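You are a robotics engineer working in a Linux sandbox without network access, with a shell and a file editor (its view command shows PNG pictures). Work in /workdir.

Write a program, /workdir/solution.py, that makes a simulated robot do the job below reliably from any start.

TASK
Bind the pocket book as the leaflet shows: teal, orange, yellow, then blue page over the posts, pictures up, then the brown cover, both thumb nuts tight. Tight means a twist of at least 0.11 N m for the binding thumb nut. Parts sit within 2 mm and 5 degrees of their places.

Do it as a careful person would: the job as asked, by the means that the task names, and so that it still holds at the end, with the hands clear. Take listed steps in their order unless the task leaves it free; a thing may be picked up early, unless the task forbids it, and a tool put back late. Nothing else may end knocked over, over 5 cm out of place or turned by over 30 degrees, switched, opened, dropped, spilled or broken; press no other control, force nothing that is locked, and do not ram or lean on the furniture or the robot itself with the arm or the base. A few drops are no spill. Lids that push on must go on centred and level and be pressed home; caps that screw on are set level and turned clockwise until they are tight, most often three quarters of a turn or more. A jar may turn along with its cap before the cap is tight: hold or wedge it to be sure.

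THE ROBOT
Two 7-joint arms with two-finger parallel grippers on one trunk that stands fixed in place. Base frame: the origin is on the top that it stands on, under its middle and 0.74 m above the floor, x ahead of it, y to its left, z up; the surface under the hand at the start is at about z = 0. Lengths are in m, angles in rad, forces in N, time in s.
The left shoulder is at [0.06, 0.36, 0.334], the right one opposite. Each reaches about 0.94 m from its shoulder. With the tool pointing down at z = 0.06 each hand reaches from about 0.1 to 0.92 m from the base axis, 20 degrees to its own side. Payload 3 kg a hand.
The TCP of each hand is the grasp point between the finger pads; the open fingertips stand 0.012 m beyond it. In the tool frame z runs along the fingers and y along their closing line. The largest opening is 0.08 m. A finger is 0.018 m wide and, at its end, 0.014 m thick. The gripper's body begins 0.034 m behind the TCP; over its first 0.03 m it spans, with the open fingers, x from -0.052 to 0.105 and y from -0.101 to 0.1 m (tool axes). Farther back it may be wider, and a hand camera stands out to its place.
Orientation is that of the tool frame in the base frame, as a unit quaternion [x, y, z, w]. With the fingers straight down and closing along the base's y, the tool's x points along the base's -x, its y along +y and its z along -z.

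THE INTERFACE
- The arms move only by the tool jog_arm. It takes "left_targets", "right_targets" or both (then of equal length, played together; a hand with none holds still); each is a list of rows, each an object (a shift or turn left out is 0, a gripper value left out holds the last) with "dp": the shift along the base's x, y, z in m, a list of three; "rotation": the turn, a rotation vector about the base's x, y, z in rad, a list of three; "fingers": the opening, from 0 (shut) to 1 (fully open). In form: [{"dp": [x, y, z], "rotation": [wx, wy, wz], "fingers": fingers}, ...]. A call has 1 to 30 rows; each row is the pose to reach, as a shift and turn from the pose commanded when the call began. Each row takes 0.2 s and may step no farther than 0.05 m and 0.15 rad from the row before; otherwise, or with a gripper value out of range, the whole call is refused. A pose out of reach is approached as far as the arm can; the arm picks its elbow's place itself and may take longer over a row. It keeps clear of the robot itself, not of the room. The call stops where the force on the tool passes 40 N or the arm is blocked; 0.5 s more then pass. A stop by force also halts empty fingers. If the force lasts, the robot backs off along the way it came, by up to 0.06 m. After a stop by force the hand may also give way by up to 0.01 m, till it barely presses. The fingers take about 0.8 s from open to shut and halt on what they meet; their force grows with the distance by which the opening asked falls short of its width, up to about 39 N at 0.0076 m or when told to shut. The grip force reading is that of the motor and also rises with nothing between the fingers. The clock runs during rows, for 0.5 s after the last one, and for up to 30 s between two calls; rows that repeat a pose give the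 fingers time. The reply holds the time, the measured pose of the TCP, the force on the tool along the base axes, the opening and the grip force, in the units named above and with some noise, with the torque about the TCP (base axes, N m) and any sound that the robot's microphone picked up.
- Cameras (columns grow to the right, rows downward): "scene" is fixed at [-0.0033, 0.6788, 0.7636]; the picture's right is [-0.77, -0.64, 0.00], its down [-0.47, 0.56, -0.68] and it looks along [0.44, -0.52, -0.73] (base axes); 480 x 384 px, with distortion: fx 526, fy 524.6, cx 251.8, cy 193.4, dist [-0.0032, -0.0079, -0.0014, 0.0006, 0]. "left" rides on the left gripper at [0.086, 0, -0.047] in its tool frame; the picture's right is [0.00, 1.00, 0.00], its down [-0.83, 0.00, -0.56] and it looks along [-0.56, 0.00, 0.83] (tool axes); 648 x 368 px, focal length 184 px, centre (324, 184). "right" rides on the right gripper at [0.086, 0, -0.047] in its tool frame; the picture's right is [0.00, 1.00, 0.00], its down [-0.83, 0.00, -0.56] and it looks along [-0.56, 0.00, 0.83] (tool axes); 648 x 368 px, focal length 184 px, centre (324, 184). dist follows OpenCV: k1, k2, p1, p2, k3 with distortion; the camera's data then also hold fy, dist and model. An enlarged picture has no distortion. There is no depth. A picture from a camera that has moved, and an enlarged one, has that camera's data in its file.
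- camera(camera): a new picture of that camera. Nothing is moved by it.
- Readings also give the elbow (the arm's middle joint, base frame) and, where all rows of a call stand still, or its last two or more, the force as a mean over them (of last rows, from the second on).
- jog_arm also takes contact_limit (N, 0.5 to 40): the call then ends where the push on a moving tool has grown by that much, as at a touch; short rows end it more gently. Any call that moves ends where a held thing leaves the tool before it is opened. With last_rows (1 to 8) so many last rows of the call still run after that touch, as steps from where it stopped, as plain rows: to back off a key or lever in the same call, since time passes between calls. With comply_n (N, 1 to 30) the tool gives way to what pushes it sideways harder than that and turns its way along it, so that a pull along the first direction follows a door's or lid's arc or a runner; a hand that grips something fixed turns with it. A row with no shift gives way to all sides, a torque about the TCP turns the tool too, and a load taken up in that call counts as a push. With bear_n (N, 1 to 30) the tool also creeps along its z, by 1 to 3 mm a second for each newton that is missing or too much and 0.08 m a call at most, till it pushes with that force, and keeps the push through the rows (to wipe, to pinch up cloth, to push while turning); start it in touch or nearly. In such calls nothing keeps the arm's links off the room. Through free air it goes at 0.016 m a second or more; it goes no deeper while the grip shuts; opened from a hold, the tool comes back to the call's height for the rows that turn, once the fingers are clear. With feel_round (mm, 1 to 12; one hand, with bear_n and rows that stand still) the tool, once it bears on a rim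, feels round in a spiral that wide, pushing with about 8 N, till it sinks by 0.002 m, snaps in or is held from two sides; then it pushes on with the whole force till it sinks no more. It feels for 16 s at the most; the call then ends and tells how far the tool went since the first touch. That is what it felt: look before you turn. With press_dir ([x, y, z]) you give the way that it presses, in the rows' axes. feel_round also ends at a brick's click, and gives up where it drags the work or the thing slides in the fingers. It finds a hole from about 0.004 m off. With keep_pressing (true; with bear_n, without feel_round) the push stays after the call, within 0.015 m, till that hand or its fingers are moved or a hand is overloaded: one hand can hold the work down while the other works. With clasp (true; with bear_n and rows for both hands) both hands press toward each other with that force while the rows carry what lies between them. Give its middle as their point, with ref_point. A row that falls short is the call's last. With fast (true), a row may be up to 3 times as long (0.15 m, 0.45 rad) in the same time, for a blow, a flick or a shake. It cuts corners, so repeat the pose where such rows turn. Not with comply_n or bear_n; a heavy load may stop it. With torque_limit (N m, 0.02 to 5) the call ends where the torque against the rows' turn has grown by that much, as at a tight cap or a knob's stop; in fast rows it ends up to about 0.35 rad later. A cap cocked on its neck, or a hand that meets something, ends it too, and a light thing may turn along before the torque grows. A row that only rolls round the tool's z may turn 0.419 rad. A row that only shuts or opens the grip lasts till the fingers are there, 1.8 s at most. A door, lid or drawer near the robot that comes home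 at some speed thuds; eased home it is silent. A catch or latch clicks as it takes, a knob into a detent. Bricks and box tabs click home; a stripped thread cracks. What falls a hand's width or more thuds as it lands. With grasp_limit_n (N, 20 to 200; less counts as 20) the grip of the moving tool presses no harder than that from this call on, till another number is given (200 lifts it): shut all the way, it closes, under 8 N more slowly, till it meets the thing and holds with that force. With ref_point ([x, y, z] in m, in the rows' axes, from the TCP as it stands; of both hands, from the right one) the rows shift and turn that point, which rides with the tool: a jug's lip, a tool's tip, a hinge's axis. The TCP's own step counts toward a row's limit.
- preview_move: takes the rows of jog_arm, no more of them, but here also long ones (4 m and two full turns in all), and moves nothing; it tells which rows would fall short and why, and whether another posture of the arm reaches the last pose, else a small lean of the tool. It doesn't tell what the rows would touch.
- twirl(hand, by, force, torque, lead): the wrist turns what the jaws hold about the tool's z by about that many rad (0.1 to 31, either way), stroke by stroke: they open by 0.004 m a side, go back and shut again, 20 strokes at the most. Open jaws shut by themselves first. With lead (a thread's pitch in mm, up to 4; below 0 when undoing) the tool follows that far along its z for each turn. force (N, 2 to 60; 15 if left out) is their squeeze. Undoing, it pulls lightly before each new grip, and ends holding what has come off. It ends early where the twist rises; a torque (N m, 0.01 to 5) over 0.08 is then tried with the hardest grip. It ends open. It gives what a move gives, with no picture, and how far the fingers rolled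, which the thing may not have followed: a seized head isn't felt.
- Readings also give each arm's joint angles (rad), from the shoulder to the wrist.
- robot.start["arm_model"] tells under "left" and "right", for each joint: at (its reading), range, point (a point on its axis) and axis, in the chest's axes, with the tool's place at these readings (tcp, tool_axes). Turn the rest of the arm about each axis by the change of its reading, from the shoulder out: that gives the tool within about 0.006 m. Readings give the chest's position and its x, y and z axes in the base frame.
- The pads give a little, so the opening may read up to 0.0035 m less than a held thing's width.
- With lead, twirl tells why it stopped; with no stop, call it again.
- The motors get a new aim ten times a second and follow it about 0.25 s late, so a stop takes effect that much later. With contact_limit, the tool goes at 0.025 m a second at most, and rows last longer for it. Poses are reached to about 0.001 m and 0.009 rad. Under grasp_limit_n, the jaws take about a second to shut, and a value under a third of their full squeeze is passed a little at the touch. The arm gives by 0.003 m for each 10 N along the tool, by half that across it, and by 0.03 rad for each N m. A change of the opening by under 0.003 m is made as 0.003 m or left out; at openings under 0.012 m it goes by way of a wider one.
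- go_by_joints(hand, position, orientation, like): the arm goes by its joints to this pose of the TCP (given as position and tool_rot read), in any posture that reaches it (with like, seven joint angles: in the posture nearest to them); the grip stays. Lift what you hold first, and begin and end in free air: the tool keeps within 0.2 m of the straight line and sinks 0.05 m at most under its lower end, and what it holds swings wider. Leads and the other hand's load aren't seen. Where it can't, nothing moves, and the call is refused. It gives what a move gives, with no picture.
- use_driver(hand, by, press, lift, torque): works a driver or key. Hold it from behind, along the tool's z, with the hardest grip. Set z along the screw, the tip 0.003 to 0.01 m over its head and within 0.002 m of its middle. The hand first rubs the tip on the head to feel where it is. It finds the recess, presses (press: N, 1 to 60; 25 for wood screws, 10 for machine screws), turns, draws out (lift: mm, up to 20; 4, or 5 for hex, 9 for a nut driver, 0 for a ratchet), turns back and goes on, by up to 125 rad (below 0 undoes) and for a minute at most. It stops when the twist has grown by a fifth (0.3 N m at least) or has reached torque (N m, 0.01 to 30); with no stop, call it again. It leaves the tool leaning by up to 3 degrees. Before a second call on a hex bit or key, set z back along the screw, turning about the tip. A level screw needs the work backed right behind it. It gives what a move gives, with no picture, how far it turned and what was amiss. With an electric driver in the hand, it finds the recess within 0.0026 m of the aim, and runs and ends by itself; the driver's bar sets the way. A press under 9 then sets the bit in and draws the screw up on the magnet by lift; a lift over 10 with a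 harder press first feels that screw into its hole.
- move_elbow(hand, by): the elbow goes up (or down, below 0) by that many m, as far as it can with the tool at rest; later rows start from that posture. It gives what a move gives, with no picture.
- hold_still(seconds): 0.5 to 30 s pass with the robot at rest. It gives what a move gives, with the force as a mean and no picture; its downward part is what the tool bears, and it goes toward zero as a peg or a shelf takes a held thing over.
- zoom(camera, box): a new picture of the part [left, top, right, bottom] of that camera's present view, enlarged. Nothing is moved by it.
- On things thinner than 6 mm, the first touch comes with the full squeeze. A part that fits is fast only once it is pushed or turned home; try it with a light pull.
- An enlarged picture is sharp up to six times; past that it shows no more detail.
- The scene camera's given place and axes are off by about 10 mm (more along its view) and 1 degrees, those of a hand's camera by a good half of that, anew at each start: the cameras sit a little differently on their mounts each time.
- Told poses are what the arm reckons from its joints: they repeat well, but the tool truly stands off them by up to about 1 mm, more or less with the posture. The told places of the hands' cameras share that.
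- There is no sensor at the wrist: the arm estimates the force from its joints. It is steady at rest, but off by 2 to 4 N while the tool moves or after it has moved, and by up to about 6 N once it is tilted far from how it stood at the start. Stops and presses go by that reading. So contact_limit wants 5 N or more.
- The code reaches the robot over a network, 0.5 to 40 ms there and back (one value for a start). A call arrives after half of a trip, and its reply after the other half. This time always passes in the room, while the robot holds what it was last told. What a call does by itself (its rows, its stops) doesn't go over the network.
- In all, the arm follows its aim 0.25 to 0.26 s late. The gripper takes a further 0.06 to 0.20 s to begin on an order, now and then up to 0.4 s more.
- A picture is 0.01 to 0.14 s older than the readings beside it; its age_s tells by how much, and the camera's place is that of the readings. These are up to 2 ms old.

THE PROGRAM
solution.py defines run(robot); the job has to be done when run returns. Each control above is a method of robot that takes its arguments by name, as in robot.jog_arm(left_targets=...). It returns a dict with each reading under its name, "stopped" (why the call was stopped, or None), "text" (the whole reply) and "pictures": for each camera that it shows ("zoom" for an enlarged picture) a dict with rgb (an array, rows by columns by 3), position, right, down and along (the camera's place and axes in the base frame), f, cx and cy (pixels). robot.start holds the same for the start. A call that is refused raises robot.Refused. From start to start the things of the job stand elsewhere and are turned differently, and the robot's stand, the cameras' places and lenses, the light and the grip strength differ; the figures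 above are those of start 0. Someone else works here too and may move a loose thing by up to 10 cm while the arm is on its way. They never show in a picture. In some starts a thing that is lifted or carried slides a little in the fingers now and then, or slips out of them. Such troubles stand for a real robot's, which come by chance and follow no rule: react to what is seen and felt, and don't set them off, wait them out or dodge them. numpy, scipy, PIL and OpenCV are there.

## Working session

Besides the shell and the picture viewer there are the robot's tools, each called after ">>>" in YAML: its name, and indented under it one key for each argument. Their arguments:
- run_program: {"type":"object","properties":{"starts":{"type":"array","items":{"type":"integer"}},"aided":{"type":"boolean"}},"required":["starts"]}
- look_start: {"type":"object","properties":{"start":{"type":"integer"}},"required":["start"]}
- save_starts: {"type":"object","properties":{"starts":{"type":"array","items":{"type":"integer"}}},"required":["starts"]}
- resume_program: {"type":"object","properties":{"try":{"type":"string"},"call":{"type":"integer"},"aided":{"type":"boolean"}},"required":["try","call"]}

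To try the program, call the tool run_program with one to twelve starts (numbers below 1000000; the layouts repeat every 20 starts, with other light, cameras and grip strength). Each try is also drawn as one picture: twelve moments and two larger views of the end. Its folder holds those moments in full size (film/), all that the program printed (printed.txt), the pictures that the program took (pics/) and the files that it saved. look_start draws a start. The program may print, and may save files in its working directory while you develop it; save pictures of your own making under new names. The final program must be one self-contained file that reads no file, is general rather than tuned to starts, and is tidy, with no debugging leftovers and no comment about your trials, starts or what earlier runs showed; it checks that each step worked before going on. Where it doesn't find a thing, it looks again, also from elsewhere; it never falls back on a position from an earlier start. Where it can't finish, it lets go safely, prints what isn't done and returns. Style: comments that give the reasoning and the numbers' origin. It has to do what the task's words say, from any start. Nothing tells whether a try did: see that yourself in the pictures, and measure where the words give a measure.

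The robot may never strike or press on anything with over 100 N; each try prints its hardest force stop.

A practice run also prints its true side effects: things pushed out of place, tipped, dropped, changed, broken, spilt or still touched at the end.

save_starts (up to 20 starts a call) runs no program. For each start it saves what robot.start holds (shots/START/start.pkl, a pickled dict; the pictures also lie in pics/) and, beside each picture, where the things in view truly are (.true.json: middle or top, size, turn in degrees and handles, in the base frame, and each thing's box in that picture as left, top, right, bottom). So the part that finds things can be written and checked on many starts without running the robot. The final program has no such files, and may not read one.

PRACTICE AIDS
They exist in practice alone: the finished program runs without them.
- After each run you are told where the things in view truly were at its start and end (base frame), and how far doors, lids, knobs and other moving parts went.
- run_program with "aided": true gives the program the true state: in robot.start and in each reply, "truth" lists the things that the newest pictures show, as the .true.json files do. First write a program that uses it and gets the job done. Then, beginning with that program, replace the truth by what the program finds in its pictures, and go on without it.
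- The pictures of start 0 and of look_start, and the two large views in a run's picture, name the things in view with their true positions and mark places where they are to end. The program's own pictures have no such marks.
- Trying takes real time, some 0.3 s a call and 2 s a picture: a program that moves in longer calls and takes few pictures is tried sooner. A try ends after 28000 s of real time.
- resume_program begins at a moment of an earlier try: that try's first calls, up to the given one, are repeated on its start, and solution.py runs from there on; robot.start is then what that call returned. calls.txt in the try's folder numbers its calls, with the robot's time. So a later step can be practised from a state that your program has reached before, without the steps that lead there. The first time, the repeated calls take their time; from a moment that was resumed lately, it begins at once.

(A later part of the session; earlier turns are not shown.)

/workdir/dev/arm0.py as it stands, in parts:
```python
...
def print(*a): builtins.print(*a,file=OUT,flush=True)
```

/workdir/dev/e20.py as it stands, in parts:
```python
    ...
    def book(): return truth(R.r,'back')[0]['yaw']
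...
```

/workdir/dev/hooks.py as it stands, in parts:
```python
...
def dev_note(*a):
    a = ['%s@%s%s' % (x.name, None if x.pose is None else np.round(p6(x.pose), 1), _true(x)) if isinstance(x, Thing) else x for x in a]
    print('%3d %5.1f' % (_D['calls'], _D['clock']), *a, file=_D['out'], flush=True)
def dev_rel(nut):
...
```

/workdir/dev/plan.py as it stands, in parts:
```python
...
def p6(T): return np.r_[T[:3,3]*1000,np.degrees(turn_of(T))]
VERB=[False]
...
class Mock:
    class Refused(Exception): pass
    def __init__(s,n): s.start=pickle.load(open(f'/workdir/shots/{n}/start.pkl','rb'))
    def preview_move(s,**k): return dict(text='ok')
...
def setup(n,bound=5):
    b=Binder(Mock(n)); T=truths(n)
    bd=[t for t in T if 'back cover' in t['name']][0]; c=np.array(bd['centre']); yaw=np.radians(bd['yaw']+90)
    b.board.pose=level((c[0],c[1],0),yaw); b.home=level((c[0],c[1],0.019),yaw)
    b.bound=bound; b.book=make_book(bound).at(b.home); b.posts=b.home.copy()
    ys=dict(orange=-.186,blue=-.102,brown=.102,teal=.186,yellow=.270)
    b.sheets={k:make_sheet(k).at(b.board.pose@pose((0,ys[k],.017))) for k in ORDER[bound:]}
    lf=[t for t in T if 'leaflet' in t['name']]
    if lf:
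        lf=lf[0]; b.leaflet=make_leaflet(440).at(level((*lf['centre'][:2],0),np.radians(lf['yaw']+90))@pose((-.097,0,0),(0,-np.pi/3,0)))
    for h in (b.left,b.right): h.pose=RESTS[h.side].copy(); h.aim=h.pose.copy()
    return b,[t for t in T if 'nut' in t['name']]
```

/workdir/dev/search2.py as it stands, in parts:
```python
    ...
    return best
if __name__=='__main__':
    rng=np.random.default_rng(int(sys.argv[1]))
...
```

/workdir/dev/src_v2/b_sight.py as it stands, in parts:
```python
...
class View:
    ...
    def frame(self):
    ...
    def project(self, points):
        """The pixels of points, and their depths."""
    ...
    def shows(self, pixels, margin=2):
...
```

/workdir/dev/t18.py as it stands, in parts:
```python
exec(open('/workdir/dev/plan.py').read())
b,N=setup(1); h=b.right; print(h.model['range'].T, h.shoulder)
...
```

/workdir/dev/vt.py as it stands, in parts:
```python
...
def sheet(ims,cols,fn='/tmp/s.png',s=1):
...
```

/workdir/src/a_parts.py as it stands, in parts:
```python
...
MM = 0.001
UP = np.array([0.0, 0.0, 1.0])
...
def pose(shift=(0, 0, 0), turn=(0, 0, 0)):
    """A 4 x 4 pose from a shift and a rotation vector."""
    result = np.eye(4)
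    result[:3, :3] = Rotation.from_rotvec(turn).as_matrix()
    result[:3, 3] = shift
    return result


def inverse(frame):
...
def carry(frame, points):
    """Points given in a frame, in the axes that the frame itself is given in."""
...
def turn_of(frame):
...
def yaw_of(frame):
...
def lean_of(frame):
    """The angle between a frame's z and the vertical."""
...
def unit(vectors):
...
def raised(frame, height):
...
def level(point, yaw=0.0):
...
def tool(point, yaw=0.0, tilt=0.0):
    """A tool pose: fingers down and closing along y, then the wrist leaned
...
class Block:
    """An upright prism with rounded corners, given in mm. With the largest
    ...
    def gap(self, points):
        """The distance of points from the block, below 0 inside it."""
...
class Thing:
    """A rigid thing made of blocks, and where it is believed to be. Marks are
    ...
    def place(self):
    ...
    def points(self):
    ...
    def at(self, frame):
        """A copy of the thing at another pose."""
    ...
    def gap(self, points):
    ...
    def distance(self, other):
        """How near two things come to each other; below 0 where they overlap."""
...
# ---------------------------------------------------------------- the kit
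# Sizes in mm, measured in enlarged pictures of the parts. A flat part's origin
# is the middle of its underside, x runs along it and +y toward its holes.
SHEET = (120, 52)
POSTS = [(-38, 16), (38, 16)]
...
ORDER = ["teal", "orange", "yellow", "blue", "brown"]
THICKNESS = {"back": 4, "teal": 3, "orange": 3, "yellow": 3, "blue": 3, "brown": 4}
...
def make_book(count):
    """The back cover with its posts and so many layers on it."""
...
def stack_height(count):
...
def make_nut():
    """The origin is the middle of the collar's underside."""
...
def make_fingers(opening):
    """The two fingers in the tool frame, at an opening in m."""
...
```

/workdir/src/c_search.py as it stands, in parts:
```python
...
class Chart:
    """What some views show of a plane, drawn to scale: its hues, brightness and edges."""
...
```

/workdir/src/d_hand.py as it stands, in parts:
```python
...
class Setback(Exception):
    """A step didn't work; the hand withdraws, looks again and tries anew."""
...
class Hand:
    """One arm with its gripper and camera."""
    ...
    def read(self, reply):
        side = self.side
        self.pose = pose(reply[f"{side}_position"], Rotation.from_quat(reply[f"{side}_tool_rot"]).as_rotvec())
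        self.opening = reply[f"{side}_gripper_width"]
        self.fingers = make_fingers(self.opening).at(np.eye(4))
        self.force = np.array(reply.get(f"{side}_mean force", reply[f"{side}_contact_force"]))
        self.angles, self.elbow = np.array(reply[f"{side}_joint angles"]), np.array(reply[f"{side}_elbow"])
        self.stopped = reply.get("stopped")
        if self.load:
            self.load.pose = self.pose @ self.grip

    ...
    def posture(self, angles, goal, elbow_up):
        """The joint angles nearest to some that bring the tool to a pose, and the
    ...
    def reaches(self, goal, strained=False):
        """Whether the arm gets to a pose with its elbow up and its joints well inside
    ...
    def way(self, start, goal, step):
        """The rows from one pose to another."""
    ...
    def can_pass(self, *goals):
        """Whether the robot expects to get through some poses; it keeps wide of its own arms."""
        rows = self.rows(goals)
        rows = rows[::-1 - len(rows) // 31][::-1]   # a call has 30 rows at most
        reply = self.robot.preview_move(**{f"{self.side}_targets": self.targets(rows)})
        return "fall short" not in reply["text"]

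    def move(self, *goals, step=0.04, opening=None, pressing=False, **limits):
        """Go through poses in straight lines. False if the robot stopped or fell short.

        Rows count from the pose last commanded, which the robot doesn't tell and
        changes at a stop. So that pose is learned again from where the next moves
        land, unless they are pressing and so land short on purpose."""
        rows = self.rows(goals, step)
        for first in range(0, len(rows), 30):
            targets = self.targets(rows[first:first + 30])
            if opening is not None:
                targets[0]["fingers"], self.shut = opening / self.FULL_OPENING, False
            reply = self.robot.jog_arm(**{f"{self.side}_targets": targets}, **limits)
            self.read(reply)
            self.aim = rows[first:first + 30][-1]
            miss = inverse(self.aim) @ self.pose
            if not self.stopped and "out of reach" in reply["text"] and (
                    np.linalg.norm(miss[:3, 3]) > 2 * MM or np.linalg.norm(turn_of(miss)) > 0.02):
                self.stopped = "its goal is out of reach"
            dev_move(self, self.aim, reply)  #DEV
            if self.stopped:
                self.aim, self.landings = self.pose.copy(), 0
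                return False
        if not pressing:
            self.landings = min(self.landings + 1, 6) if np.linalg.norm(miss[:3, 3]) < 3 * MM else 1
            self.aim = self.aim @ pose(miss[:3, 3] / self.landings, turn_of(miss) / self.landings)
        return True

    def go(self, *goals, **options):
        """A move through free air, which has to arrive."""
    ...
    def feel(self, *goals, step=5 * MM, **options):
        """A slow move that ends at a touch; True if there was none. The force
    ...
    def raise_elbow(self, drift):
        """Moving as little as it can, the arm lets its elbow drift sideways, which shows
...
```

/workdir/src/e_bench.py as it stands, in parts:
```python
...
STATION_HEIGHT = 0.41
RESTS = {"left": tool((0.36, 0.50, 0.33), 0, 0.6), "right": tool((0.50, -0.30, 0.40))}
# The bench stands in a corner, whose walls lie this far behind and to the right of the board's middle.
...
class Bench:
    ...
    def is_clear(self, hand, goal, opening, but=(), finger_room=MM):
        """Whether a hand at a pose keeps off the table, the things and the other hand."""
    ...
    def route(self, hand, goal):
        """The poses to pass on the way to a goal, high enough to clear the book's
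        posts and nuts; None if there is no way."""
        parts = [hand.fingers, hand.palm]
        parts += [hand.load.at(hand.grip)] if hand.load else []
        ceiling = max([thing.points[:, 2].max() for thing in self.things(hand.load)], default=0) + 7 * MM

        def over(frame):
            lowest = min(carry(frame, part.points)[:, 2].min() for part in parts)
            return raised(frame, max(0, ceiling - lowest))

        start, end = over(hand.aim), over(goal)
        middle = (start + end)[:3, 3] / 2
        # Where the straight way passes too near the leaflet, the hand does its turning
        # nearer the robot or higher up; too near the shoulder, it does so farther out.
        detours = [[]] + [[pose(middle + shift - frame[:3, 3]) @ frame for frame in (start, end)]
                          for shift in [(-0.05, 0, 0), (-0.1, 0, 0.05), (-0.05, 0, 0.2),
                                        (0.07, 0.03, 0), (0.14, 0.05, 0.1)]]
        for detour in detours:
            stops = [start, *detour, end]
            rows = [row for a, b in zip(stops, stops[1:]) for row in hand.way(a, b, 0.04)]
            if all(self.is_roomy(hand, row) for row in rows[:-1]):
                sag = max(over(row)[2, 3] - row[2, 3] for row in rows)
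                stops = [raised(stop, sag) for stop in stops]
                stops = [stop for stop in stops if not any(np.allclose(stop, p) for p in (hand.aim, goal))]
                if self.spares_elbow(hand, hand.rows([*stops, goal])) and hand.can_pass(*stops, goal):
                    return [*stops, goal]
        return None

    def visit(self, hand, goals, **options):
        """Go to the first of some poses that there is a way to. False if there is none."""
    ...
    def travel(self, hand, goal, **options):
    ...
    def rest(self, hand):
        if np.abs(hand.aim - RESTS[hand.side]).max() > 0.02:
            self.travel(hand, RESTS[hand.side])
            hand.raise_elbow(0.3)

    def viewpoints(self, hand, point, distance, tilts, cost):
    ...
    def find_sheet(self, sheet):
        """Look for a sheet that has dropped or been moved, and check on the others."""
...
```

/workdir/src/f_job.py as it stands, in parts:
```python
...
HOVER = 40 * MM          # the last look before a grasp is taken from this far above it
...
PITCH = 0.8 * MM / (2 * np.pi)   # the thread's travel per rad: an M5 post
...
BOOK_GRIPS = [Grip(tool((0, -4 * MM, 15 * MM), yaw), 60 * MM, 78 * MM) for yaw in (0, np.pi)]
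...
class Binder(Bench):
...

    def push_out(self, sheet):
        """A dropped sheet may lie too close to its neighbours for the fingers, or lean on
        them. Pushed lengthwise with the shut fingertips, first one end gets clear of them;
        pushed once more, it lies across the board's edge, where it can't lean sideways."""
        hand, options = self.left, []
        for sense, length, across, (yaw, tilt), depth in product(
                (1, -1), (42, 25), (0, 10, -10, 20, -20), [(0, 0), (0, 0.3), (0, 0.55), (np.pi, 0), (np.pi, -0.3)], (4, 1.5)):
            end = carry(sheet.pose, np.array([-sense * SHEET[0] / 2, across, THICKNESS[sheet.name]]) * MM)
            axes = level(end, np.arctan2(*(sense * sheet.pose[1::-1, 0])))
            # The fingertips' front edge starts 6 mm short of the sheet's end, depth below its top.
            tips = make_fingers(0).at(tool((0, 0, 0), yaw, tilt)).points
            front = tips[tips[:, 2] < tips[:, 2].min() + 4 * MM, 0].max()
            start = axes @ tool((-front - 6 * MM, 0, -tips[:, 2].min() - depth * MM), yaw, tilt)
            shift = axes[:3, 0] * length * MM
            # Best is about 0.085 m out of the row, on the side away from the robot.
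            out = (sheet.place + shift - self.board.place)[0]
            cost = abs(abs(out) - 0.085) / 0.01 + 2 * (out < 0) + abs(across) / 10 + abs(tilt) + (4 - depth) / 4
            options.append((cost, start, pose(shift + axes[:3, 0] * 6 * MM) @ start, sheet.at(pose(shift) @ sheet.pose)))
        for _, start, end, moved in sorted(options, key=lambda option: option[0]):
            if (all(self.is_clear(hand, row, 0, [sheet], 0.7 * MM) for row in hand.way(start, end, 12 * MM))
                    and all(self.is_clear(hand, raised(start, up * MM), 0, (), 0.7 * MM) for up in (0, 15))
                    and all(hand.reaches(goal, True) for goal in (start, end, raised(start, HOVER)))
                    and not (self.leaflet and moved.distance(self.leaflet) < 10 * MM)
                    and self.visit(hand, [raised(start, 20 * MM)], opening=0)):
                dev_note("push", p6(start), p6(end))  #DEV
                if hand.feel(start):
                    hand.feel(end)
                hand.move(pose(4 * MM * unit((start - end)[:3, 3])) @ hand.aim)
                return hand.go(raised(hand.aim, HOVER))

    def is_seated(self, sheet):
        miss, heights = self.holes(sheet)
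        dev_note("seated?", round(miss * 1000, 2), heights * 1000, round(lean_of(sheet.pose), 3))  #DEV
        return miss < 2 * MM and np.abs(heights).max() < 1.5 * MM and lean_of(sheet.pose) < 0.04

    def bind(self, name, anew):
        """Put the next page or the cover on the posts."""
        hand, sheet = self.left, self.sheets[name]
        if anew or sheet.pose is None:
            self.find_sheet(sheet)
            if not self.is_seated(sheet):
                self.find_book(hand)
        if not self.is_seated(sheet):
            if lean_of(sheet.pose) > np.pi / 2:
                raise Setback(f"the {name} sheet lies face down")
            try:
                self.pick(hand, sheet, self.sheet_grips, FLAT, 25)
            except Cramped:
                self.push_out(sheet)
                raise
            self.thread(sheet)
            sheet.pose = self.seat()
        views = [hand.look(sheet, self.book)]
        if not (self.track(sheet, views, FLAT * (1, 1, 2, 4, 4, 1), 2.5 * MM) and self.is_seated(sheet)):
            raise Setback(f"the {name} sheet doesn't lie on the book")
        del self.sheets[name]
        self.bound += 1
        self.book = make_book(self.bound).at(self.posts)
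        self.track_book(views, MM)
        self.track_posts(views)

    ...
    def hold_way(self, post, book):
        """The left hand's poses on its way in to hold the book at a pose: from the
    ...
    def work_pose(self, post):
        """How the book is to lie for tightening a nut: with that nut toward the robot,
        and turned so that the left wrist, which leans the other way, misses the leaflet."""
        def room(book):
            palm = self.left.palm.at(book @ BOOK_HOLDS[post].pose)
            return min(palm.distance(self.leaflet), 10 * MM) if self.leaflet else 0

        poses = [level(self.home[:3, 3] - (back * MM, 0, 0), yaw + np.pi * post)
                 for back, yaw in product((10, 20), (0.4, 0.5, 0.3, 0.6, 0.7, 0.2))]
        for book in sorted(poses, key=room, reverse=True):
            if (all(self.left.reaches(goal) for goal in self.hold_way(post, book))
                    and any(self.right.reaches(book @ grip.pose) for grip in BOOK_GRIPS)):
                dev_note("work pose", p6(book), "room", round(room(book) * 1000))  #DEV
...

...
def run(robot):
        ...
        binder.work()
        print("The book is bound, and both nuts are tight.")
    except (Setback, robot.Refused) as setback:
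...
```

```bash
cd /workdir; python3 - <<'E'
import re
s=open('src/e_bench.py').read()
s=s.replace('''RESTS = {"left": tool((0.36, 0.50, 0.33), 0, 0.6), "right": tool((0.50, -0.30, 0.40))}''',
'''RESTS = {"left": [tool((0.36, 0.50, 0.33), 0, 0.6), tool((0.40, 0.45, 0.40), 0, 0.3)],
         "right": [tool((0.50, -0.30, 0.40)), tool((0.45, -0.22, 0.40)), tool((0.42, -0.12, 0.36), 0.8)]}''')
s=s.replace('''        if np.abs(hand.aim - RESTS[hand.side]).max() > 0.02:
            self.travel(hand, RESTS[hand.side])
            hand.raise_elbow(0.3)
''','''        if all(np.abs(hand.aim - place).max() > 0.02 for place in RESTS[hand.side]):
            if not self.visit(hand, RESTS[hand.side]):
                raise Setback(f"the {hand.side} hand has no clear way to its rest")
            hand.raise_elbow(0.3)
''')
open('src/e_bench.py','w').write(s)
s=open('dev/plan.py').read().replace("RESTS[h.side].copy()","RESTS[h.side][0].copy()"); open('dev/plan.py','w').write(s)
E
cat > dev/mock.py <<'E'
"""mock world: kinematic robot + truth-based vision.  python3 dev/mock.py layout [scenario] [-v]"""
import sys,glob,pickle,json,time,traceback,os
os.environ['OMP_NUM_THREADS']='1'; os.environ['OPENBLAS_NUM_THREADS']='1'
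import numpy as np
exec(open('/workdir/dev/plan.py').read())
VERB[0]='-v' in sys.argv
W=None
def dev_note(*a):
    if VERB[0]: print('%3d %5.1f'%(W.calls,W.clock),*['%s@%s'%(x.name,None if x.pose is None else np.round(p6(x.pose),1)) if isinstance(x,Thing) else x for x in a])
def dev_view(*a): pass
def dev_rel(n): return ''
def dev_stroke(j,s,w): dev_note('  stroke',s,np.round(np.array(w)*1000,1))
HOOK={}
def dev_stage(j,s):
    dev_note('STAGE',s); W.stages.append((s,int(W.clock)))
    if s in HOOK: HOOK[s](j)
TILTED={1:pose((.217,-.0337,.0052),np.radians([-66.8,-12.1,134.7])),17:pose((.3777,-.0927,.011),np.radians([-1.6,90,1.6]))}
class World:
    class Refused(Exception): pass
    def __init__(s,n,seed=0):
        s.rng=np.random.default_rng(seed); s.start=pickle.load(open(f'/workdir/shots/{n}/start.pkl','rb'))
        b,N=setup(n,0); s.calls=s.clock=0; s.stages=[]; s.warn={}; s.drops=[]; s.dropper=None
        s.board,s.book,s.sheets,s.leaflet,s.bound=b.board,b.book,b.sheets,b.leaflet,0
        s.home=b.home; s.nuts=[]
        for t in N:
            c=np.array(t['centre'])
            if t['tilt']<5: P=level((c[0],c[1],c[2]-.007))
            elif n in TILTED: P=TILTED[n]
            else:
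                P=level(c,np.radians(t['yaw']+ (0 if n==19 else 180)) if n==19 else 0)@pose(turn=(0,np.radians(t['tilt']),0))@pose((0,0,-.007))
            s.nuts.append(make_nut().at(P))
            s.nuts[-1].pose=raised(P,max(0,-s.nuts[-1].points[:,2].min()))
        if len(s.nuts)<2: s.nuts.append(make_nut().at(level((.23,-.1,.009))))
        s.gaps={}   # id(nut) -> [post,gap]
        s.h={k:Hand(s,k) for k in('left','right')}
        for h in s.h.values(): h.held=None; h.cmd=h.pose.copy()
        s.ymin=0
    def all(s): return [s.board,s.book,*s.sheets.values(),*s.nuts]
    def note(s,w):
        if w not in s.warn: s.warn[w]=s.calls; dev_note('!!',w)
    def reply(s,stopped=None,text='ok'):
        s.calls+=1; r=dict(stopped=stopped,text=text,clock=s.clock)
        for k,h in s.h.items():
            r.update({k+'_position':h.pose[:3,3].copy(),k+'_tool_rot':Rotation.from_matrix(h.pose[:3,:3]).as_quat(),k+'_gripper_width':h.opening+getattr(h,'ripple',0),
                      k+'_contact_force':[0,0,0],k+'_joint angles':h.angles,k+'_elbow':h.elbow})
        return r
    def ik(s,h,angles,goal):
        a,e=h.posture(angles,goal,False); lo,hi=h.model['range'].T
        if a is not None and (np.minimum(a-lo,hi-a)>0).all(): return a,e
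        g=angles.copy(); g[[2,4]]=0; a,e=h.posture(g,goal,True)
        if a is not None and (np.minimum(a-lo,hi-a)>0).all() and np.abs(a-angles).max()<.9: return a,e
        return None,None
    def rows(s,kw):
        side='left' if 'left_targets' in kw else 'right'; h=s.h[side]; out=[]
        for t in kw[side+'_targets']:
            P=pose(turn=t.get('rotation',(0,0,0)))@h.cmd; P[:3,3]=h.cmd[:3,3]+t.get('dp',(0,0,0)); out.append((P,t.get('fingers')))
        assert len(out)<=30
        return h,out
    def preview_move(s,**kw):
        h,rows=s.rows(kw); a=h.angles; prev=h.cmd
        for P,_ in rows:
            for Q in h.way(prev,P,.05):
                a,e=s.ik(h,a,Q)
                if a is None: return s.reply(text='would fall short')
            prev=P
        return s.reply()
    def move_elbow(s,hand,by):
        h=s.h[hand]; a,e=h.posture(h.angles,h.pose,True); s.clock+=2
        if a is not None: h.angles,h.elbow=a,e
        return s.reply()
    def zoom(s,camera,box):
        assert box[2]>box[0] and box[3]>box[1],box
        h=s.h[camera]; T=h.pose@h.mount; k=min(648/(box[2]-box[0]),368/(box[3]-box[1]))
        r=s.reply(); r['pictures']={'zoom':dict(rgb=np.zeros((368,648,3),np.uint8),f=184*k,cx=324+(324-(box[0]+box[2])/2)*k,cy=184+(184-(box[1]+box[3])/2)*k,right=T[:3,0],down=T[:3,1],along=T[:3,2],position=T[:3,3])}
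        s.clock+=.3; return r
    def foot(s,p): return carry(s.book.pose,np.array([*POSTS[p],stack_height(s.bound)])*MM)
    def sync(s):
        for n in s.nuts:
            if id(n) in s.gaps: p,g=s.gaps[id(n)]; n.pose=level(s.foot(p)+max(g,0)*UP)
    def ground(s,pt,but):
        hs=np.arange(.06,0,-MM/2); line=np.column_stack([np.tile(pt[:2],(len(hs),1)),hs])
        return max(hs[t.gap(line)<=0].max(initial=0) for t in s.all() if t is not but)
    def settle(s,t):
        if t is s.book: t.pose=level((*t.place[:2],.019),yaw_of(t.pose)); s.sync()
        elif t.name=='nut':
            if id(t) in s.gaps: return
            l=lean_of(t.pose); z=s.ground(t.place,t)
            if l<.45: t.pose=level((*t.place[:2],z))
            else:
                ax=t.pose[:3,2]; t.pose=level(t.place,np.arctan2(ax[1],ax[0]))@pose(turn=(0,.68 if l<1.2 else np.pi/2,0)); t.pose=raised(t.pose,z-t.points[:,2].min())
        elif np.linalg.norm((t.place-s.book.place)[:2])<2*MM:
            if ORDER[s.bound]!=t.name: s.note('wrong order')
            s.bound+=1; s.book=make_book(s.bound).at(s.book.pose); del s.sheets[t.name]; s.last=t; t.pose=raised(s.book.pose,stack_height(s.bound-1)*MM)
        else: s.rest_sheet(t)
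    def rest_sheet(s,t):
        from scipy.optimize import linprog
        t.pose=level((*t.place[:2],0),yaw_of(t.pose)); g=np.array([(x,y,0) for x in np.linspace(-.06,.06,25) for y in np.linspace(-.026,.026,14)])
        P=carry(t.pose,g); hs=np.arange(.05,0,-MM); L=np.concatenate([np.repeat(P[:,None,:2],len(hs),1),np.tile(hs[None,:,None],(len(P),1,1))],2)
        H=np.max([(o.gap(L)<=0)*hs for o in s.all() if o is not t],axis=(0,2))
        r=linprog([1,0,-.001],A_ub=-np.column_stack([np.ones(len(g)),g[:,0],g[:,1]]),b_ub=-H,bounds=[(None,None)]*3).x
        t.pose=raised(t.pose,r[0]+.3*MM)@pose(turn=(np.arctan(r[2]),-np.arctan(r[1]),0)); dev_note('  sheet rests',t)
    def fingers(s,h,val):
        s.clock+=1
        if val*.08>=h.opening-1e-6 or val>0:
            h.opening=val*.08; h.ripple=0
            if h.held: t,h.held=h.held,None; s.settle(t)
            return
        if h.held: return
        pad=np.array([(x,y,z) for x in(-8,0,8) for z in np.arange(-4,12.1,1) for y in np.arange(-h.opening/MM/2,h.opening/MM/2,.5)])*MM
        best=None
        for t in s.all()[1:]:
            ins=t.gap(carry(h.pose,pad))<=0
            if ins.any():
                w=np.ptp(pad[ins,1])+.5*MM
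                if best is None or w>best[0]: best=(w,t,(pad[ins,1].max()+pad[ins,1].min())/2)
        if not best: h.opening=0; return
        w,t,c=best; h.opening=w-.8*MM; h.held=t
        if id(t) not in s.gaps: t.pose=pose(-c*h.pose[:3,1])@t.pose
        h.rel=inverse(h.pose)@t.pose; s.sync()
    def jog_arm(s,contact_limit=None,grasp_limit_n=None,**kw):
        h,rows=s.rows(kw); prev=h.cmd; s.clock+=.5
        for P,f in rows:
            d=inverse(prev)@P; tv=turn_of(d)
            if np.linalg.norm(d[:3,3])>.0501 or (np.linalg.norm(tv)>.1501 and not(np.linalg.norm(tv[:2])<.02 and abs(tv[2])<=.419)): raise s.Refused('row too long %s'%p6(d))
            if f is not None and not 0<=f<=1: raise s.Refused('fingers')
            prev=P
        for P,f in rows:
            if f is not None: s.fingers(h,f)
            s.clock+=max(.2,np.linalg.norm((P-h.pose)[:3,3])/.025 if contact_limit else 0)
            if np.allclose(P,h.pose): continue
            a,e=s.ik(h,h.angles,P)
            if a is None: s.note('out of reach '+h.side+str(np.round(p6(P)))); h.cmd=h.pose.copy(); return s.reply(text='out of reach')
            if h.side=='right':
                s.ymin=min(s.ymin,e[1])
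                if e[1]<s.home[1,3]-.75+.10: s.note('ELBOW WALL')
            t=h.held; F,Pm=make_fingers(h.opening).at(P),h.palm.at(P); o=s.h['left' if h.side=='right' else 'right']
            hit=[x for x in s.all() if x is not t and not(t is s.book and id(x) in s.gaps) and min(F.distance(x),Pm.distance(x))<-.3*MM]
            if not t and h.opening<MM and contact_limit:
                for x in [x for x in hit if x.name in ORDER]:
                    if abs((P-h.pose)[2,3])<MM: x.pose=pose((P-h.pose)[:3,3])@x.pose; hit.remove(x); s.pushed=x
            if F.points[:,2].min()<0: hit.append(Thing('table',[Block((0,0),(1,1),(0,1))]))
            if hit and contact_limit: h.cmd=h.pose.copy(); dev_note('  touch',[x.name for x in hit]); return s.reply('touch')
            for x in hit: s.note(f'{h.side} hits {x.name}')
            for x in [s.leaflet,o.palm.at(o.pose),make_fingers(o.opening).at(o.pose)]:
                if min(F.distance(x),Pm.distance(x))<0: s.note(f'{h.side} HITS {x.name}')
            if t and id(t) in s.gaps:
                rec=s.gaps[id(t)]; turn=turn_of(inverse(h.pose)@P)[2]; rec[1]-=turn*PITCH
                if rec[1]<-.5*MM:
                    if not o.held: s.note('nut seated while book free')
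                    h.slid=getattr(h,'slid',s.rng.uniform(0,1))+(-.5*MM-rec[1])/PITCH; rec[1]=-.5*MM; h.ripple=.45*MM*(.5-.5*np.cos(12*h.slid))
            elif t:
                t.pose=P@h.rel
                if t.name=='nut':
                    for p in (0,1):
                        d=t.place-s.foot(p)
                        if np.linalg.norm(d[:2])<1.5*MM and d[2]<4.6*MM: s.gaps[id(t)]=[p,4.6*MM]; s.sync(); h.pose=h.cmd=raised(P,4.6*MM-d[2]); return s.reply('touch')
                elif t is not s.book and s.dropper and s.dropper(s,t,P):
                    h.held=None; h.opening=0; h.pose=h.cmd=P; h.angles,h.elbow=a,e; s.settle(t); s.drops.append(t.name); return s.reply('the held thing left the tool')
            h.pose,h.angles,h.elbow=P,a,e; s.sync()
        if getattr(s,'pushed',None) and not contact_limit: s.rest_sheet(s.pushed); s.pushed=None
        h.cmd=rows[-1][0]; return s.reply()
    def true(s,t):
        if t.name in('book','posts'): return s.book.pose
        if t.name=='board': return s.board.pose
        if t.name=='nut': return min(s.nuts,key=lambda n:np.linalg.norm(n.place-t.place)).pose
        return s.sheets[t.name].pose if t.name in s.sheets else raised(s.book.pose,stack_height(ORDER.index(t.name))*MM)
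def fit(things,slacks,views,reach,others=(),calibrate=False):
    for t in things:
        T=W.true(t)
        if np.linalg.norm((T-t.pose)[:3,3])<3*reach+2*MM: t.pose=T@pose(W.rng.normal(0,.1*MM,3))
def support(t,views,others=(),tolerance=0):
    T=W.true(t); inview=sum(v.shows(v.project(t.points)[0]).sum() for v in views)
    return .8 if np.linalg.norm((T-t.pose)[:3,3])<MM and abs(T[2,2]-t.pose[2,2])<.01 and inview>30 else .2
def _ci(s,views,plane,size,cell=2*MM): s.plane,s.size=plane,size
def _cs(s,name,shape,count):
    L=W.nuts if name=='nut' else [W.board] if name=='board' else [W.sheets[name]] if name in W.sheets else [W.book]
    out=[]
    for t in L:
        c=carry(t.pose,t.blocks[0].middle); e=W.h['right' if name=='nut' else 'left']; eye=(e.pose@e.mount)[:3,3]
        c=c+(eye-c)*(s.plane[2,3]-c[2])/(eye-c)[2]
        if (np.abs(c-s.plane[:3,3])[:2]<np.array(s.size)/2).all(): out.append((1.5,level(c,0 if name=='nut' else yaw_of(t.pose))))
    return (out or [(0,s.plane)])[:count]
Chart.__init__,Chart.search=_ci,_cs
def find_leaflet(chart): return W.leaflet
def tones(rgb): return np.zeros((2,2,3))
def trial(n,scen='',seed=0):
    global W
    W=World(n,seed); t0=time.time(); out=[]
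    import builtins; pr=builtins.print
    globals()['print']=lambda *a,**k: (out.append(' '.join(map(str,a))) if not VERB[0] else pr(*a))
    HOOK.clear()
    if 'drop' in scen:
        W.dropper=lambda w,t,P: len(w.drops)<4 and P[2,3]>.05 and np.linalg.norm((t.place-w.book.place)[:2])>.05 and w.rng.random()<.06
        def stop(j): raise KeyboardInterrupt
        HOOK['nuts']=stop
    try: run(W)
    except KeyboardInterrupt: pass
    except Exception: out.append(traceback.format_exc()[-700:])
    globals()['print']=pr
    print(f'L{n} {scen}{seed} bound {W.bound} gaps',[round(g[1]*1000,1) for g in W.gaps.values()],'book off %.1f'%(np.linalg.norm((W.book.place-W.home[:3,3]))*1000),'t',int(W.clock),'calls',W.calls,'elbow %.2f/%.2f'%(W.ymin,W.home[1,3]-.75),'cpu',int(time.time()-t0),W.drops or '',W.warn or '',flush=True)
    from collections import Counter
    for l,c in Counter(out).items():
        if 'both nuts are tight' not in l: print('     ',c,'x',l[:800],flush=True)
if __name__=='__main__':
    A=[a for a in sys.argv[1:] if a!='-v']
    for n in A[0].split(','): trial(int(n)%20,A[1] if len(A)>1 else '',int(n)//20)
E
timeout 500 python3 dev/mock.py 0,1 2>&1 | tail -30
```

```text
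L0 0 bound 5 gaps [-0.5, -0.5] book off 0.1 t 778 calls 600 elbow -0.38/-0.62 cpu 33  {'left HITS palm': 352, 'right HITS palm': 356}
L1 0 bound 5 gaps [-0.5, -0.5] book off 0.1 t 782 calls 602 elbow -0.38/-0.57 cpu 36  {'left HITS palm': 354, 'right HITS palm': 358}
```

```bash
cd /workdir
(timeout 560 python3 dev/mock.py 18,17,19,15,6,12,16,7,3 > /tmp/m1.txt 2>&1 &) ; timeout 560 python3 dev/mock.py 2,4,5,8,9,10,11,13,14 > /tmp/m2.txt 2>&1; sleep 20; cat /tmp/m1.txt /tmp/m2.txt | sed "s/'left HITS palm': [0-9]*, 'right HITS palm': [0-9]*//"
```

```text
L18 0 bound 5 gaps [-0.5, -0.5] book off 0.3 t 814 calls 635 elbow -0.38/-0.57 cpu 44  {}
L17 0 bound 5 gaps [-0.5, -0.5] book off 0.4 t 816 calls 627 elbow -0.43/-0.58 cpu 44  {}
L19 0 bound 5 gaps [-0.5, -0.5] book off 0.1 t 789 calls 601 elbow -0.39/-0.62 cpu 29  {}
L15 0 bound 5 gaps [-0.5, -0.5] book off 0.1 t 779 calls 600 elbow -0.41/-0.68 cpu 34  {}
L6 0 bound 5 gaps [-0.5, -0.5] book off 0.3 t 825 calls 636 elbow -0.43/-0.72 cpu 39  {'left HITS palm': 338, 'left HITS leaflet': 339, 'right HITS palm': 342}
L12 0 bound 5 gaps [-0.5, -0.5] book off 0.1 t 769 calls 591 elbow -0.40/-0.68 cpu 33  {}
L16 0 bound 5 gaps [-0.5, -0.5] book off 0.1 t 791 calls 614 elbow -0.42/-0.72 cpu 44  {}
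L7 0 bound 5 gaps [-0.5, -0.5] book off 0.1 t 765 calls 592 elbow -0.39/-0.53 cpu 31  {}
L3 0 bound 5 gaps [-0.5, -0.5] book off 0.1 t 768 calls 592 elbow -0.37/-0.62 cpu 33  {}
L2 0 bound 5 gaps [-0.5, -0.5] book off 0.1 t 773 calls 599 elbow -0.39/-0.62 cpu 43  {}
L4 0 bound 5 gaps [-0.5, -0.5] book off 0.1 t 767 calls 591 elbow -0.40/-0.68 cpu 36  {'left HITS palm': 325, 'left HITS leaflet': 326, 'right HITS palm': 329}
L5 0 bound 5 gaps [-0.5, -0.5] book off 0.4 t 785 calls 608 elbow -0.38/-0.64 cpu 34  {}
L8 0 bound 5 gaps [-0.5, -0.5] book off 0.1 t 792 calls 604 elbow -0.43/-0.57 cpu 33  {}
L9 0 bound 5 gaps [-0.5, -0.5] book off 0.1 t 769 calls 593 elbow -0.38/-0.62 cpu 32  {}
L10 0 bound 5 gaps [-0.5, -0.5] book off 0.4 t 810 calls 626 elbow -0.42/-0.62 cpu 42  {}
L11 0 bound 5 gaps [-0.5, -0.5] book off 0.3 t 813 calls 635 elbow -0.37/-0.62 cpu 37  {}
L13 0 bound 5 gaps [-0.5, -0.5] book off 0.3 t 817 calls 635 elbow -0.38/-0.62 cpu 36  {}
L14 0 bound 5 gaps [-0.5, -0.5] book off 0.1 t 768 calls 593 elbow -0.38/-0.57 cpu 32  {}
```

```bash
cd /workdir; cat > dev/t18.py <<'E'
exec(open('/workdir/dev/plan.py').read())
for n in (0,4,6,8,12,16,1):
    b,_=setup(n)
    for post in (0,1):
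        book=b.work_pose(post); way=b.hold_way(post,book)
        rows=[r for a,c in zip(way,way[1:]) for r in b.left.way(a,c,.02)]
        d=[b.left.palm.at(r).distance(b.leaflet)*1000 for r in rows]
        per=[min(b.leaflet.gap(Thing('x',[k]).at(way[-1]).points).min(),1)*1000 for k in b.left.palm.blocks]
        print(n,post,'foot-book %.0f'%((b.leaflet.place-b.home[:3,3])[0]*1000),'book',p6(book),'min %.0f end %.0f'%(min(d),d[-1]),np.round(per))
b,_=setup(4)
for back in (10,20,30):
  for yaw in (.2,.3,.4,.5,.6,.7,.8):
    book=level(b.home[:3,3]-(back*MM,0,0),yaw); way=b.hold_way(0,book)
    print(back,yaw,[b.left.reaches(g) for g in way],[b.right.reaches(book@g.pose) for g in BOOK_GRIPS],round(b.left.palm.at(way[-1]).distance(b.leaflet)*1000))
E
python3 dev/t18.py
```

```text
0 0 foot-book 191 book [300.   125.    19.     0.     0.    34.38] min 14 end 14 [ 64.  82. 199. 150.  69.  32.  14.]
0 1 foot-book 191 book [ 310.    125.     19.     -0.     -0.   -139.89] min 23 end 23 [ 60.  85. 196. 151.  73.  34.  23.]
4 0 foot-book 197 book [250.    75.    19.     0.     0.    22.92] min -0 end -0 [ 72.  78. 203. 149.  62.  29.  -0.]
4 1 foot-book 197 book [ 250.     75.     19.     -0.     -0.   -157.08] min 3 end 3 [ 75.  81. 206. 152.  65.  32.   3.]
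6 0 foot-book 199 book [250.    25.    19.     0.     0.    17.19] min -3 end -3 [ 75.  77. 203. 149.  60.  29.  -3.]
6 1 foot-book 199 book [ 250.     25.     19.     -0.     -0.   -162.81] min -0 end -0 [ 77.  80. 206. 151.  63.  31.  -0.]
8 0 foot-book 188 book [260.   175.    19.     0.     0.    34.38] min 12 end 12 [ 52.  75. 188. 142.  63.  25.  12.]
8 1 foot-book 188 book [ 260.    175.     19.     -0.     -0.   -145.62] min 16 end 16 [ 56.  79. 192. 146.  67.  29.  16.]
12 0 foot-book 210 book [250.    75.    19.     0.     0.    22.92] min 15 end 15 [ 84.  92. 215. 162.  76.  42.  15.]
12 1 foot-book 210 book [ 250.     75.     19.     -0.     -0.   -157.08] min 18 end 18 [ 87.  95. 218. 165.  79.  45.  18.]
16 0 foot-book 205 book [310.    25.    19.     0.     0.    28.65] min 11 end 11 [ 68.  83. 202. 152.  68.  32.  11.]
16 1 foot-book 205 book [ 310.     25.     19.     -0.     -0.   -151.35] min 14 end 14 [ 72.  86. 206. 155.  72.  36.  14.]
1 0 foot-book 187 book [300.   175.    19.     0.     0.    40.11] min 14 end 14 [ 58.  80. 194. 147.  67.  29.  14.]
1 1 foot-book 187 book [ 300.    175.     19.     -0.     -0.   -139.89] min 18 end 18 [ 62.  83. 198. 151.  71.  33.  18.]
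10 0.2 [True, True, True, True] [True, True] -20
10 0.3 [True, True, True, True] [True, True] -16
10 0.4 [True, True, True, True] [True, True] -9
10 0.5 [True, True, True, False] [True, True] 0
10 0.6 [False, True, True, False] [True, True] 11
10 0.7 [False, True, False, False] [True, True] 24
10 0.8 [False, False, False, False] [True, True] 39
20 0.2 [True, True, True, True] [True, True] -12
20 0.3 [True, True, True, True] [True, True] -7
20 0.4 [True, True, True, True] [True, True] 0
20 0.5 [True, True, True, False] [True, True] 9
20 0.6 [False, True, False, False] [True, True] 20
20 0.7 [False, True, False, False] [True, True] 33
20 0.8 [False, False, False, False] [True, True] 48
30 0.2 [True, True, True, True] [True, True] -3
30 0.3 [True, True, True, True] [True, True] 2
30 0.4 [True, True, True, True] [True, True] 8
30 0.5 [True, True, True, False] [True, True] 17
30 0.6 [False, True, False, False] [True, True] 28
30 0.7 [False, True, False, False] [True, True] 41
30 0.8 [False, False, False, False] [True, True] 56
```

```bash
cd /workdir; sed -i 's/for back, yaw in product((10, 20), (0.4, 0.5, 0.3, 0.6, 0.7, 0.2))\]/for back, yaw in product((10, 20, 28), (0.4, 0.5, 0.3, 0.6, 0.7, 0.2))]/' src/f_job.py
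(timeout 400 python3 dev/mock.py 7,27,47,3,23,43,6,26 drop > /tmp/m1.txt 2>&1 &) ; timeout 400 python3 dev/mock.py 0,20,40,8,28,48,16,36 drop > /tmp/m2.txt 2>&1; sleep 5; cat /tmp/m1.txt /tmp/m2.txt | cut -c1-260
```

```text
L7 drop0 bound 5 gaps [] book off 0.0 t 174 calls 165 elbow -0.39/-0.53 cpu 11 ['yellow'] 
      1 x Setback: the left hand was stopped: the held thing left the tool
L7 drop1 bound 5 gaps [] book off 0.0 t 207 calls 188 elbow -0.39/-0.53 cpu 53 ['brown'] 
      1 x Setback: the left hand was stopped: the held thing left the tool
      1 x Setback: there is no room for the fingers at the brown
L7 drop2 bound 0 gaps [] book off 0.0 t 342 calls 238 elbow -0.39/-0.53 cpu 306 ['teal'] 
      1 x Setback: the left hand was stopped: the held thing left the tool
      13 x Setback: there is no room for the fingers at the teal
      1 x Stopped: 14 tries failed. Not on the posts: teal, orange, yellow, blue, brown. Nuts not tight: 2.
L3 drop0 bound 5 gaps [] book off 0.0 t 171 calls 165 elbow -0.37/-0.62 cpu 8 ['yellow'] 
      1 x Setback: the left hand was stopped: the held thing left the tool
L0 drop0 bound 5 gaps [] book off 0.0 t 171 calls 165 elbow -0.37/-0.62 cpu 10 ['yellow'] 
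      1 x Setback: the left hand was stopped: the held thing left the tool
L0 drop1 bound 5 gaps [] book off 0.0 t 198 calls 187 elbow -0.37/-0.62 cpu 54 ['brown'] 
      1 x Setback: the left hand was stopped: the held thing left the tool
      1 x Setback: there is no room for the fingers at the brown
L0 drop2 bound 5 gaps [] book off 0.0 t 259 calls 240 elbow -0.37/-0.62 cpu 53 ['teal', 'teal'] 
      2 x Setback: the left hand was stopped: the held thing left the tool
      2 x Setback: there is no room for the fingers at the teal
L8 drop0 bound 5 gaps [] book off 0.0 t 219 calls 195 elbow -0.40/-0.57 cpu 14 ['yellow', 'blue'] {'left HITS palm': 132}
      2 x Setback: the left hand was stopped: the held thing left the tool
L8 drop1 bound 4 gaps [] book off 0.0 t 332 calls 269 elbow -0.40/-0.57 cpu 209 ['brown'] 
      1 x Setback: the left hand was stopped: the held thing left the tool
      5 x Setback: there is no room for the fingers at the brown
      8 x Setback: there is no clear way for the left hand
      1 x Stopped: 14 tries failed. Not on the posts: brown. Nuts not tight: 2.
```

```bash
cd /workdir; pkill -f mock.py; (timeout 70 python3 -u dev/mock.py 47 drop -v > /tmp/m1.txt 2>&1 &) ; timeout 110 python3 -u dev/mock.py 28 drop -v > /tmp/m2.txt 2>&1; for f in /tmp/m1.txt /tmp/m2.txt; do grep -A22 "sheet rests" $f | grep -v "track\| book \|posts\|spot\|nuts" | head -32 | cut -c1-170; echo; done
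```

```text
 30  33.4   sheet rests teal@[319.9 352.2  20.4 -23.2  -0.    0. ]
Setback: the left hand was stopped: the held thing left the tool
 31  33.4 SETBACK the left hand was stopped: the held thing left the tool
 44  49.6 found 0.8 teal@[320.2 352.3  20.4 -23.2  -0.    0. ]
 44  49.6 seated? 125.86 [-9.15 -9.15] 0.405
 53  61.4 seated? 125.92 [-8.94 -8.94] 0.405
 56  70.6 push [395.18 344.25  35.08 180.     0.    -0.  ] [364.18 344.25  35.08 180.     0.    -0.  ]
 58  75.3   sheet rests teal@[293.4 352.2  20.4 -23.2  -0.    0. ]
Setback: there is no room for the fingers at the teal
 60  76.2 SETBACK there is no room for the fingers at the teal
 61  77.5    swivel left [-2.22  0.32  2.06  2.97 -0.74  0.43 -2.6 ] [0.08 0.45 0.65]
 62  79.5    raised [ 0.05 -0.19  0.    3.01  0.    0.32 -3.09] [0.08 0.36 0.66] [ 0.  0.  0.  0.  0. -0.]
 67  86.9    swivel left [-0.34  0.29  1.05  1.88  0.14  1.57  0.71] [0.21 0.34 0.62]
 68  88.9    raised [0.61 0.16 0.   1.87 0.33 1.62 0.54] [0.17 0.28 0.63] [ 0.  0.  0.  0.  0. -0.]
 71  93.1 found 0.8 teal@[293.3 352.1  20.6 -23.2  -0.    0. ]
 71  93.1 seated? 128.58 [-8.75 -8.75] 0.405
 77 102.7 seated? 128.78 [-8.62 -8.62] 0.405
Setback: there is no room for the fingers at the teal
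 77 102.7 SETBACK there is no room for the fingers at the teal
 85 113.9 found 0.8 teal@[293.4 352.2  20.3 -23.2  -0.    0. ]

119 125.0   sheet rests brown@[269.9 242.8  17.8  -1.1  -0.    0. ]
Setback: the left hand was stopped: the held thing left the tool
120 125.0 SETBACK the left hand was stopped: the held thing left the tool
137 147.1 found 0.8 brown@[270.  242.8  17.7  -1.1  -0.    0. ]
137 147.1 seated? 67.79 [-17.53 -17.53] 0.019
137 147.1    swivel left [ 1.46 -0.94 -1.1   2.89 -0.96  1.07 -2.46] [0.11 0.6  0.55]
138 149.1    raised [ 0.51 -0.52 -0.    2.96  0.    0.7  -3.15] [-0.02  0.4   0.65] [-0.  0.  0.  0. -0.  0.]
150 163.1 seated? 67.78 [-17.7 -17.7] 0.019
Setback: there is no room for the fingers at the brown
150 163.1 SETBACK there is no room for the fingers at the brown
150 163.1    swivel left [ 0.38 -0.42  0.26  2.93  0.18  0.63 -2.67] [-0.    0.36  0.65]
151 165.1    raised [ 0.6  -0.41  0.    2.93  0.    0.63 -2.54] [0.02 0.39 0.66] [ 0.  0.  0. -0.  0.  0.]
151 165.1    no way to left [ 424.82   19.88  322.63   -0.   -145.62   -0.  ]
Setback: there is no clear way for the left hand
151 165.1 SETBACK there is no clear way for the left hand
151 165.1    no way to left [ 464.82   99.88  322.63   -0.   -145.62   -0.  ]
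Setback: there is no clear way for the left hand
151 165.1 SETBACK there is no clear way for the left hand
```

```bash
cd /workdir; python3 - <<'E'
s=open('src/f_job.py').read()
a=s.index('    def push_out(self, sheet):'); b=s.index('    def is_seated(self, sheet):')
s=s[:a]+'''    def pushes(self, sheet):
        """Ways to push a sheet lengthwise with the shut fingertips, the best first: where they start and end."""
        options = []
        for sense, length, across, (yaw, tilt), depth in product(
                (1, -1), (42, 25), (0, 10, -10, 20, -20), [(0, 0), (0, 0.3), (0, 0.55), (np.pi, 0), (np.pi, -0.3)], (4, 1.5)):
            end = carry(sheet.pose, np.array([-sense * SHEET[0] / 2, across, THICKNESS[sheet.name]]) * MM)
            axes = level(end, np.arctan2(*(sense * sheet.pose[1::-1, 0])))
            # The fingertips' front edge starts 6 mm short of the sheet's end, depth below its top.
            tips = make_fingers(0).at(tool((0, 0, 0), yaw, tilt)).points
            front = tips[tips[:, 2] < tips[:, 2].min() + 4 * MM, 0].max()
            start = axes @ tool((-front - 6 * MM, 0, -tips[:, 2].min() - depth * MM), yaw, tilt)
            shift = axes[:3, 0] * length * MM
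            # Best is about 0.085 m out of the row, on the side away from the robot.
            out = (sheet.place + shift - self.board.place)[0]
            cost = abs(abs(out) - 0.085) / 0.01 + 2 * (out < 0) + abs(across) / 10 + abs(tilt) + (4 - depth) / 4
            if not (self.leaflet and sheet.at(pose(shift) @ sheet.pose).distance(self.leaflet) < 10 * MM):
                options.append((cost, start, pose(shift + axes[:3, 0] * 6 * MM) @ start))
        return [option[1:] for option in sorted(options, key=lambda option: option[0])]

    def push_out(self, sheet):
        """A dropped sheet may lie too close to its neighbours for the fingers, or lean on
        them. Pushed lengthwise, first one end gets clear of them; pushed once more, it
        lies across the board's edge, where it can't lean sideways. The right hand
        helps out where the left one would have to work too near its own shoulder."""
        self.rest(self.left)
        for (start, end), hand in product(self.pushes(sheet), (self.left, self.right)):
            if (all(self.is_clear(hand, row, 0, [sheet], 0.7 * MM) for row in hand.way(start, end, 12 * MM))
                    and all(self.is_clear(hand, raised(start, up * MM), 0, (), 0.7 * MM) for up in (0, 15))
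                    and all(hand.reaches(goal) for goal in (start, end, raised(start, HOVER), raised(end, HOVER)))
                    and self.visit(hand, [raised(start, 20 * MM)], opening=0)):
                dev_note("push", hand.side, p6(start), p6(end))  #DEV
                if hand.feel(start):
                    hand.feel(end)
                hand.move(pose(4 * MM * unit((start - end)[:3, 3])) @ hand.aim)
                return hand.go(raised(hand.aim, HOVER))

'''+s[b:]
s=s.replace('''        if anew or sheet.pose is None:
            self.find_sheet(sheet)
''','''        if anew or sheet.pose is None:
            self.rest(self.right)
            self.find_sheet(sheet)
''')
open('src/f_job.py','w').write(s)
s=open('src/e_bench.py').read()
a=s.index("        # Where the straight way passes too near the leaflet"); b=s.index("        for detour in detours:")
s=s[:a]+'''        # Where the straight way passes too near the leaflet, the hand does its turning
        # nearer the robot or higher up; too near the shoulder, it does so farther out.
        places = [middle + shift for shift in [(-0.05, 0, 0), (-0.1, 0, 0.05), (-0.05, 0, 0.2),
                                               (0.07, 0.03, 0), (0.14, 0.05, 0.1)]]
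        places += [(x, -y * hand.sense, z) for x, y, z in [(0.3, 0.05, 0.2), (0.4, 0.1, 0.33), (0.46, 0.2, 0.42)]]
        detours = [[]] + [[pose(place - frame[:3, 3]) @ frame for frame in (start, end)] for place in places]
'''+s[b:]
open('src/e_bench.py','w').write(s)
E
(timeout 300 python3 -u dev/mock.py 47,67,87,23,43,6,26 drop > /tmp/m1.txt 2>&1 &) ; timeout 300 python3 -u dev/mock.py 28,48,68,16,36,1,21 drop > /tmp/m2.txt 2>&1; sleep 5; cat /tmp/m1.txt /tmp/m2.txt | cut -c1-260
```

```text
L7 drop2 bound 5 gaps [] book off 0.0 t 429 calls 337 elbow -0.39/-0.53 cpu 87 ['teal', 'teal', 'yellow'] 
      3 x Setback: the left hand was stopped: the held thing left the tool
      2 x Setback: there is no room for the fingers at the teal
      2 x Setback: there is no room for the fingers at the yellow
L7 drop3 bound 5 gaps [] book off 0.0 t 179 calls 167 elbow -0.39/-0.53 cpu 12 ['yellow'] 
      1 x Setback: the left hand was stopped: the held thing left the tool
L7 drop4 bound 5 gaps [] book off 0.0 t 136 calls 133 elbow -0.39/-0.53 cpu 7  
L3 drop1 bound 5 gaps [] book off 0.0 t 204 calls 189 elbow -0.37/-0.62 cpu 45 ['brown'] 
      1 x Setback: the left hand was stopped: the held thing left the tool
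      1 x Setback: there is no room for the fingers at the brown
L3 drop2 bound 5 gaps [] book off 0.0 t 390 calls 334 elbow -0.37/-0.62 cpu 72 ['teal', 'teal', 'yellow'] 
      3 x Setback: the left hand was stopped: the held thing left the tool
      2 x Setback: there is no room for the fingers at the teal
      2 x Setback: there is no room for the fingers at the yellow
L6 drop0 bound 5 gaps [] book off 0.0 t 192 calls 189 elbow -0.36/-0.72 cpu 9 ['yellow', 'blue'] 
      2 x Setback: the left hand was stopped: the held thing left the tool
L6 drop1 bound 5 gaps [] book off 0.0 t 207 calls 193 elbow -0.36/-0.72 cpu 43 ['brown'] 
      1 x Setback: the left hand was stopped: the held thing left the tool
      1 x Setback: there is no room for the fingers at the brown
L8 drop1 bound 5 gaps [] book off 0.0 t 245 calls 209 elbow -0.41/-0.57 cpu 55 ['brown'] 
      1 x Setback: the left hand was stopped: the held thing left the tool
      1 x Setback: there is no room for the fingers at the brown
L8 drop2 bound 5 gaps [] book off 0.0 t 574 calls 435 elbow -0.43/-0.57 cpu 155 ['teal', 'yellow', 'blue', 'blue'] 
      4 x Setback: the left hand was stopped: the held thing left the tool
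      2 x Setback: there is no room for the fingers at the teal
      4 x Setback: there is no clear way for the left hand
      2 x Setback: there is no room for the fingers at the yellow
      2 x Setback: there is no room for the fingers at the blue
L8 drop3 bound 5 gaps [] book off 0.0 t 285 calls 240 elbow -0.41/-0.57 cpu 53 ['yellow', 'brown'] {'left HITS palm': 154}
      2 x Setback: the left hand was stopped: the held thing left the tool
      1 x Setback: there is no room for the fingers at the brown
      1 x Setback: there is no clear way for the left hand
L16 drop0 bound 5 gaps [] book off 0.0 t 171 calls 163 elbow -0.36/-0.72 cpu 8 ['yellow'] 
      1 x Setback: the left hand was stopped: the held thing left the tool
```

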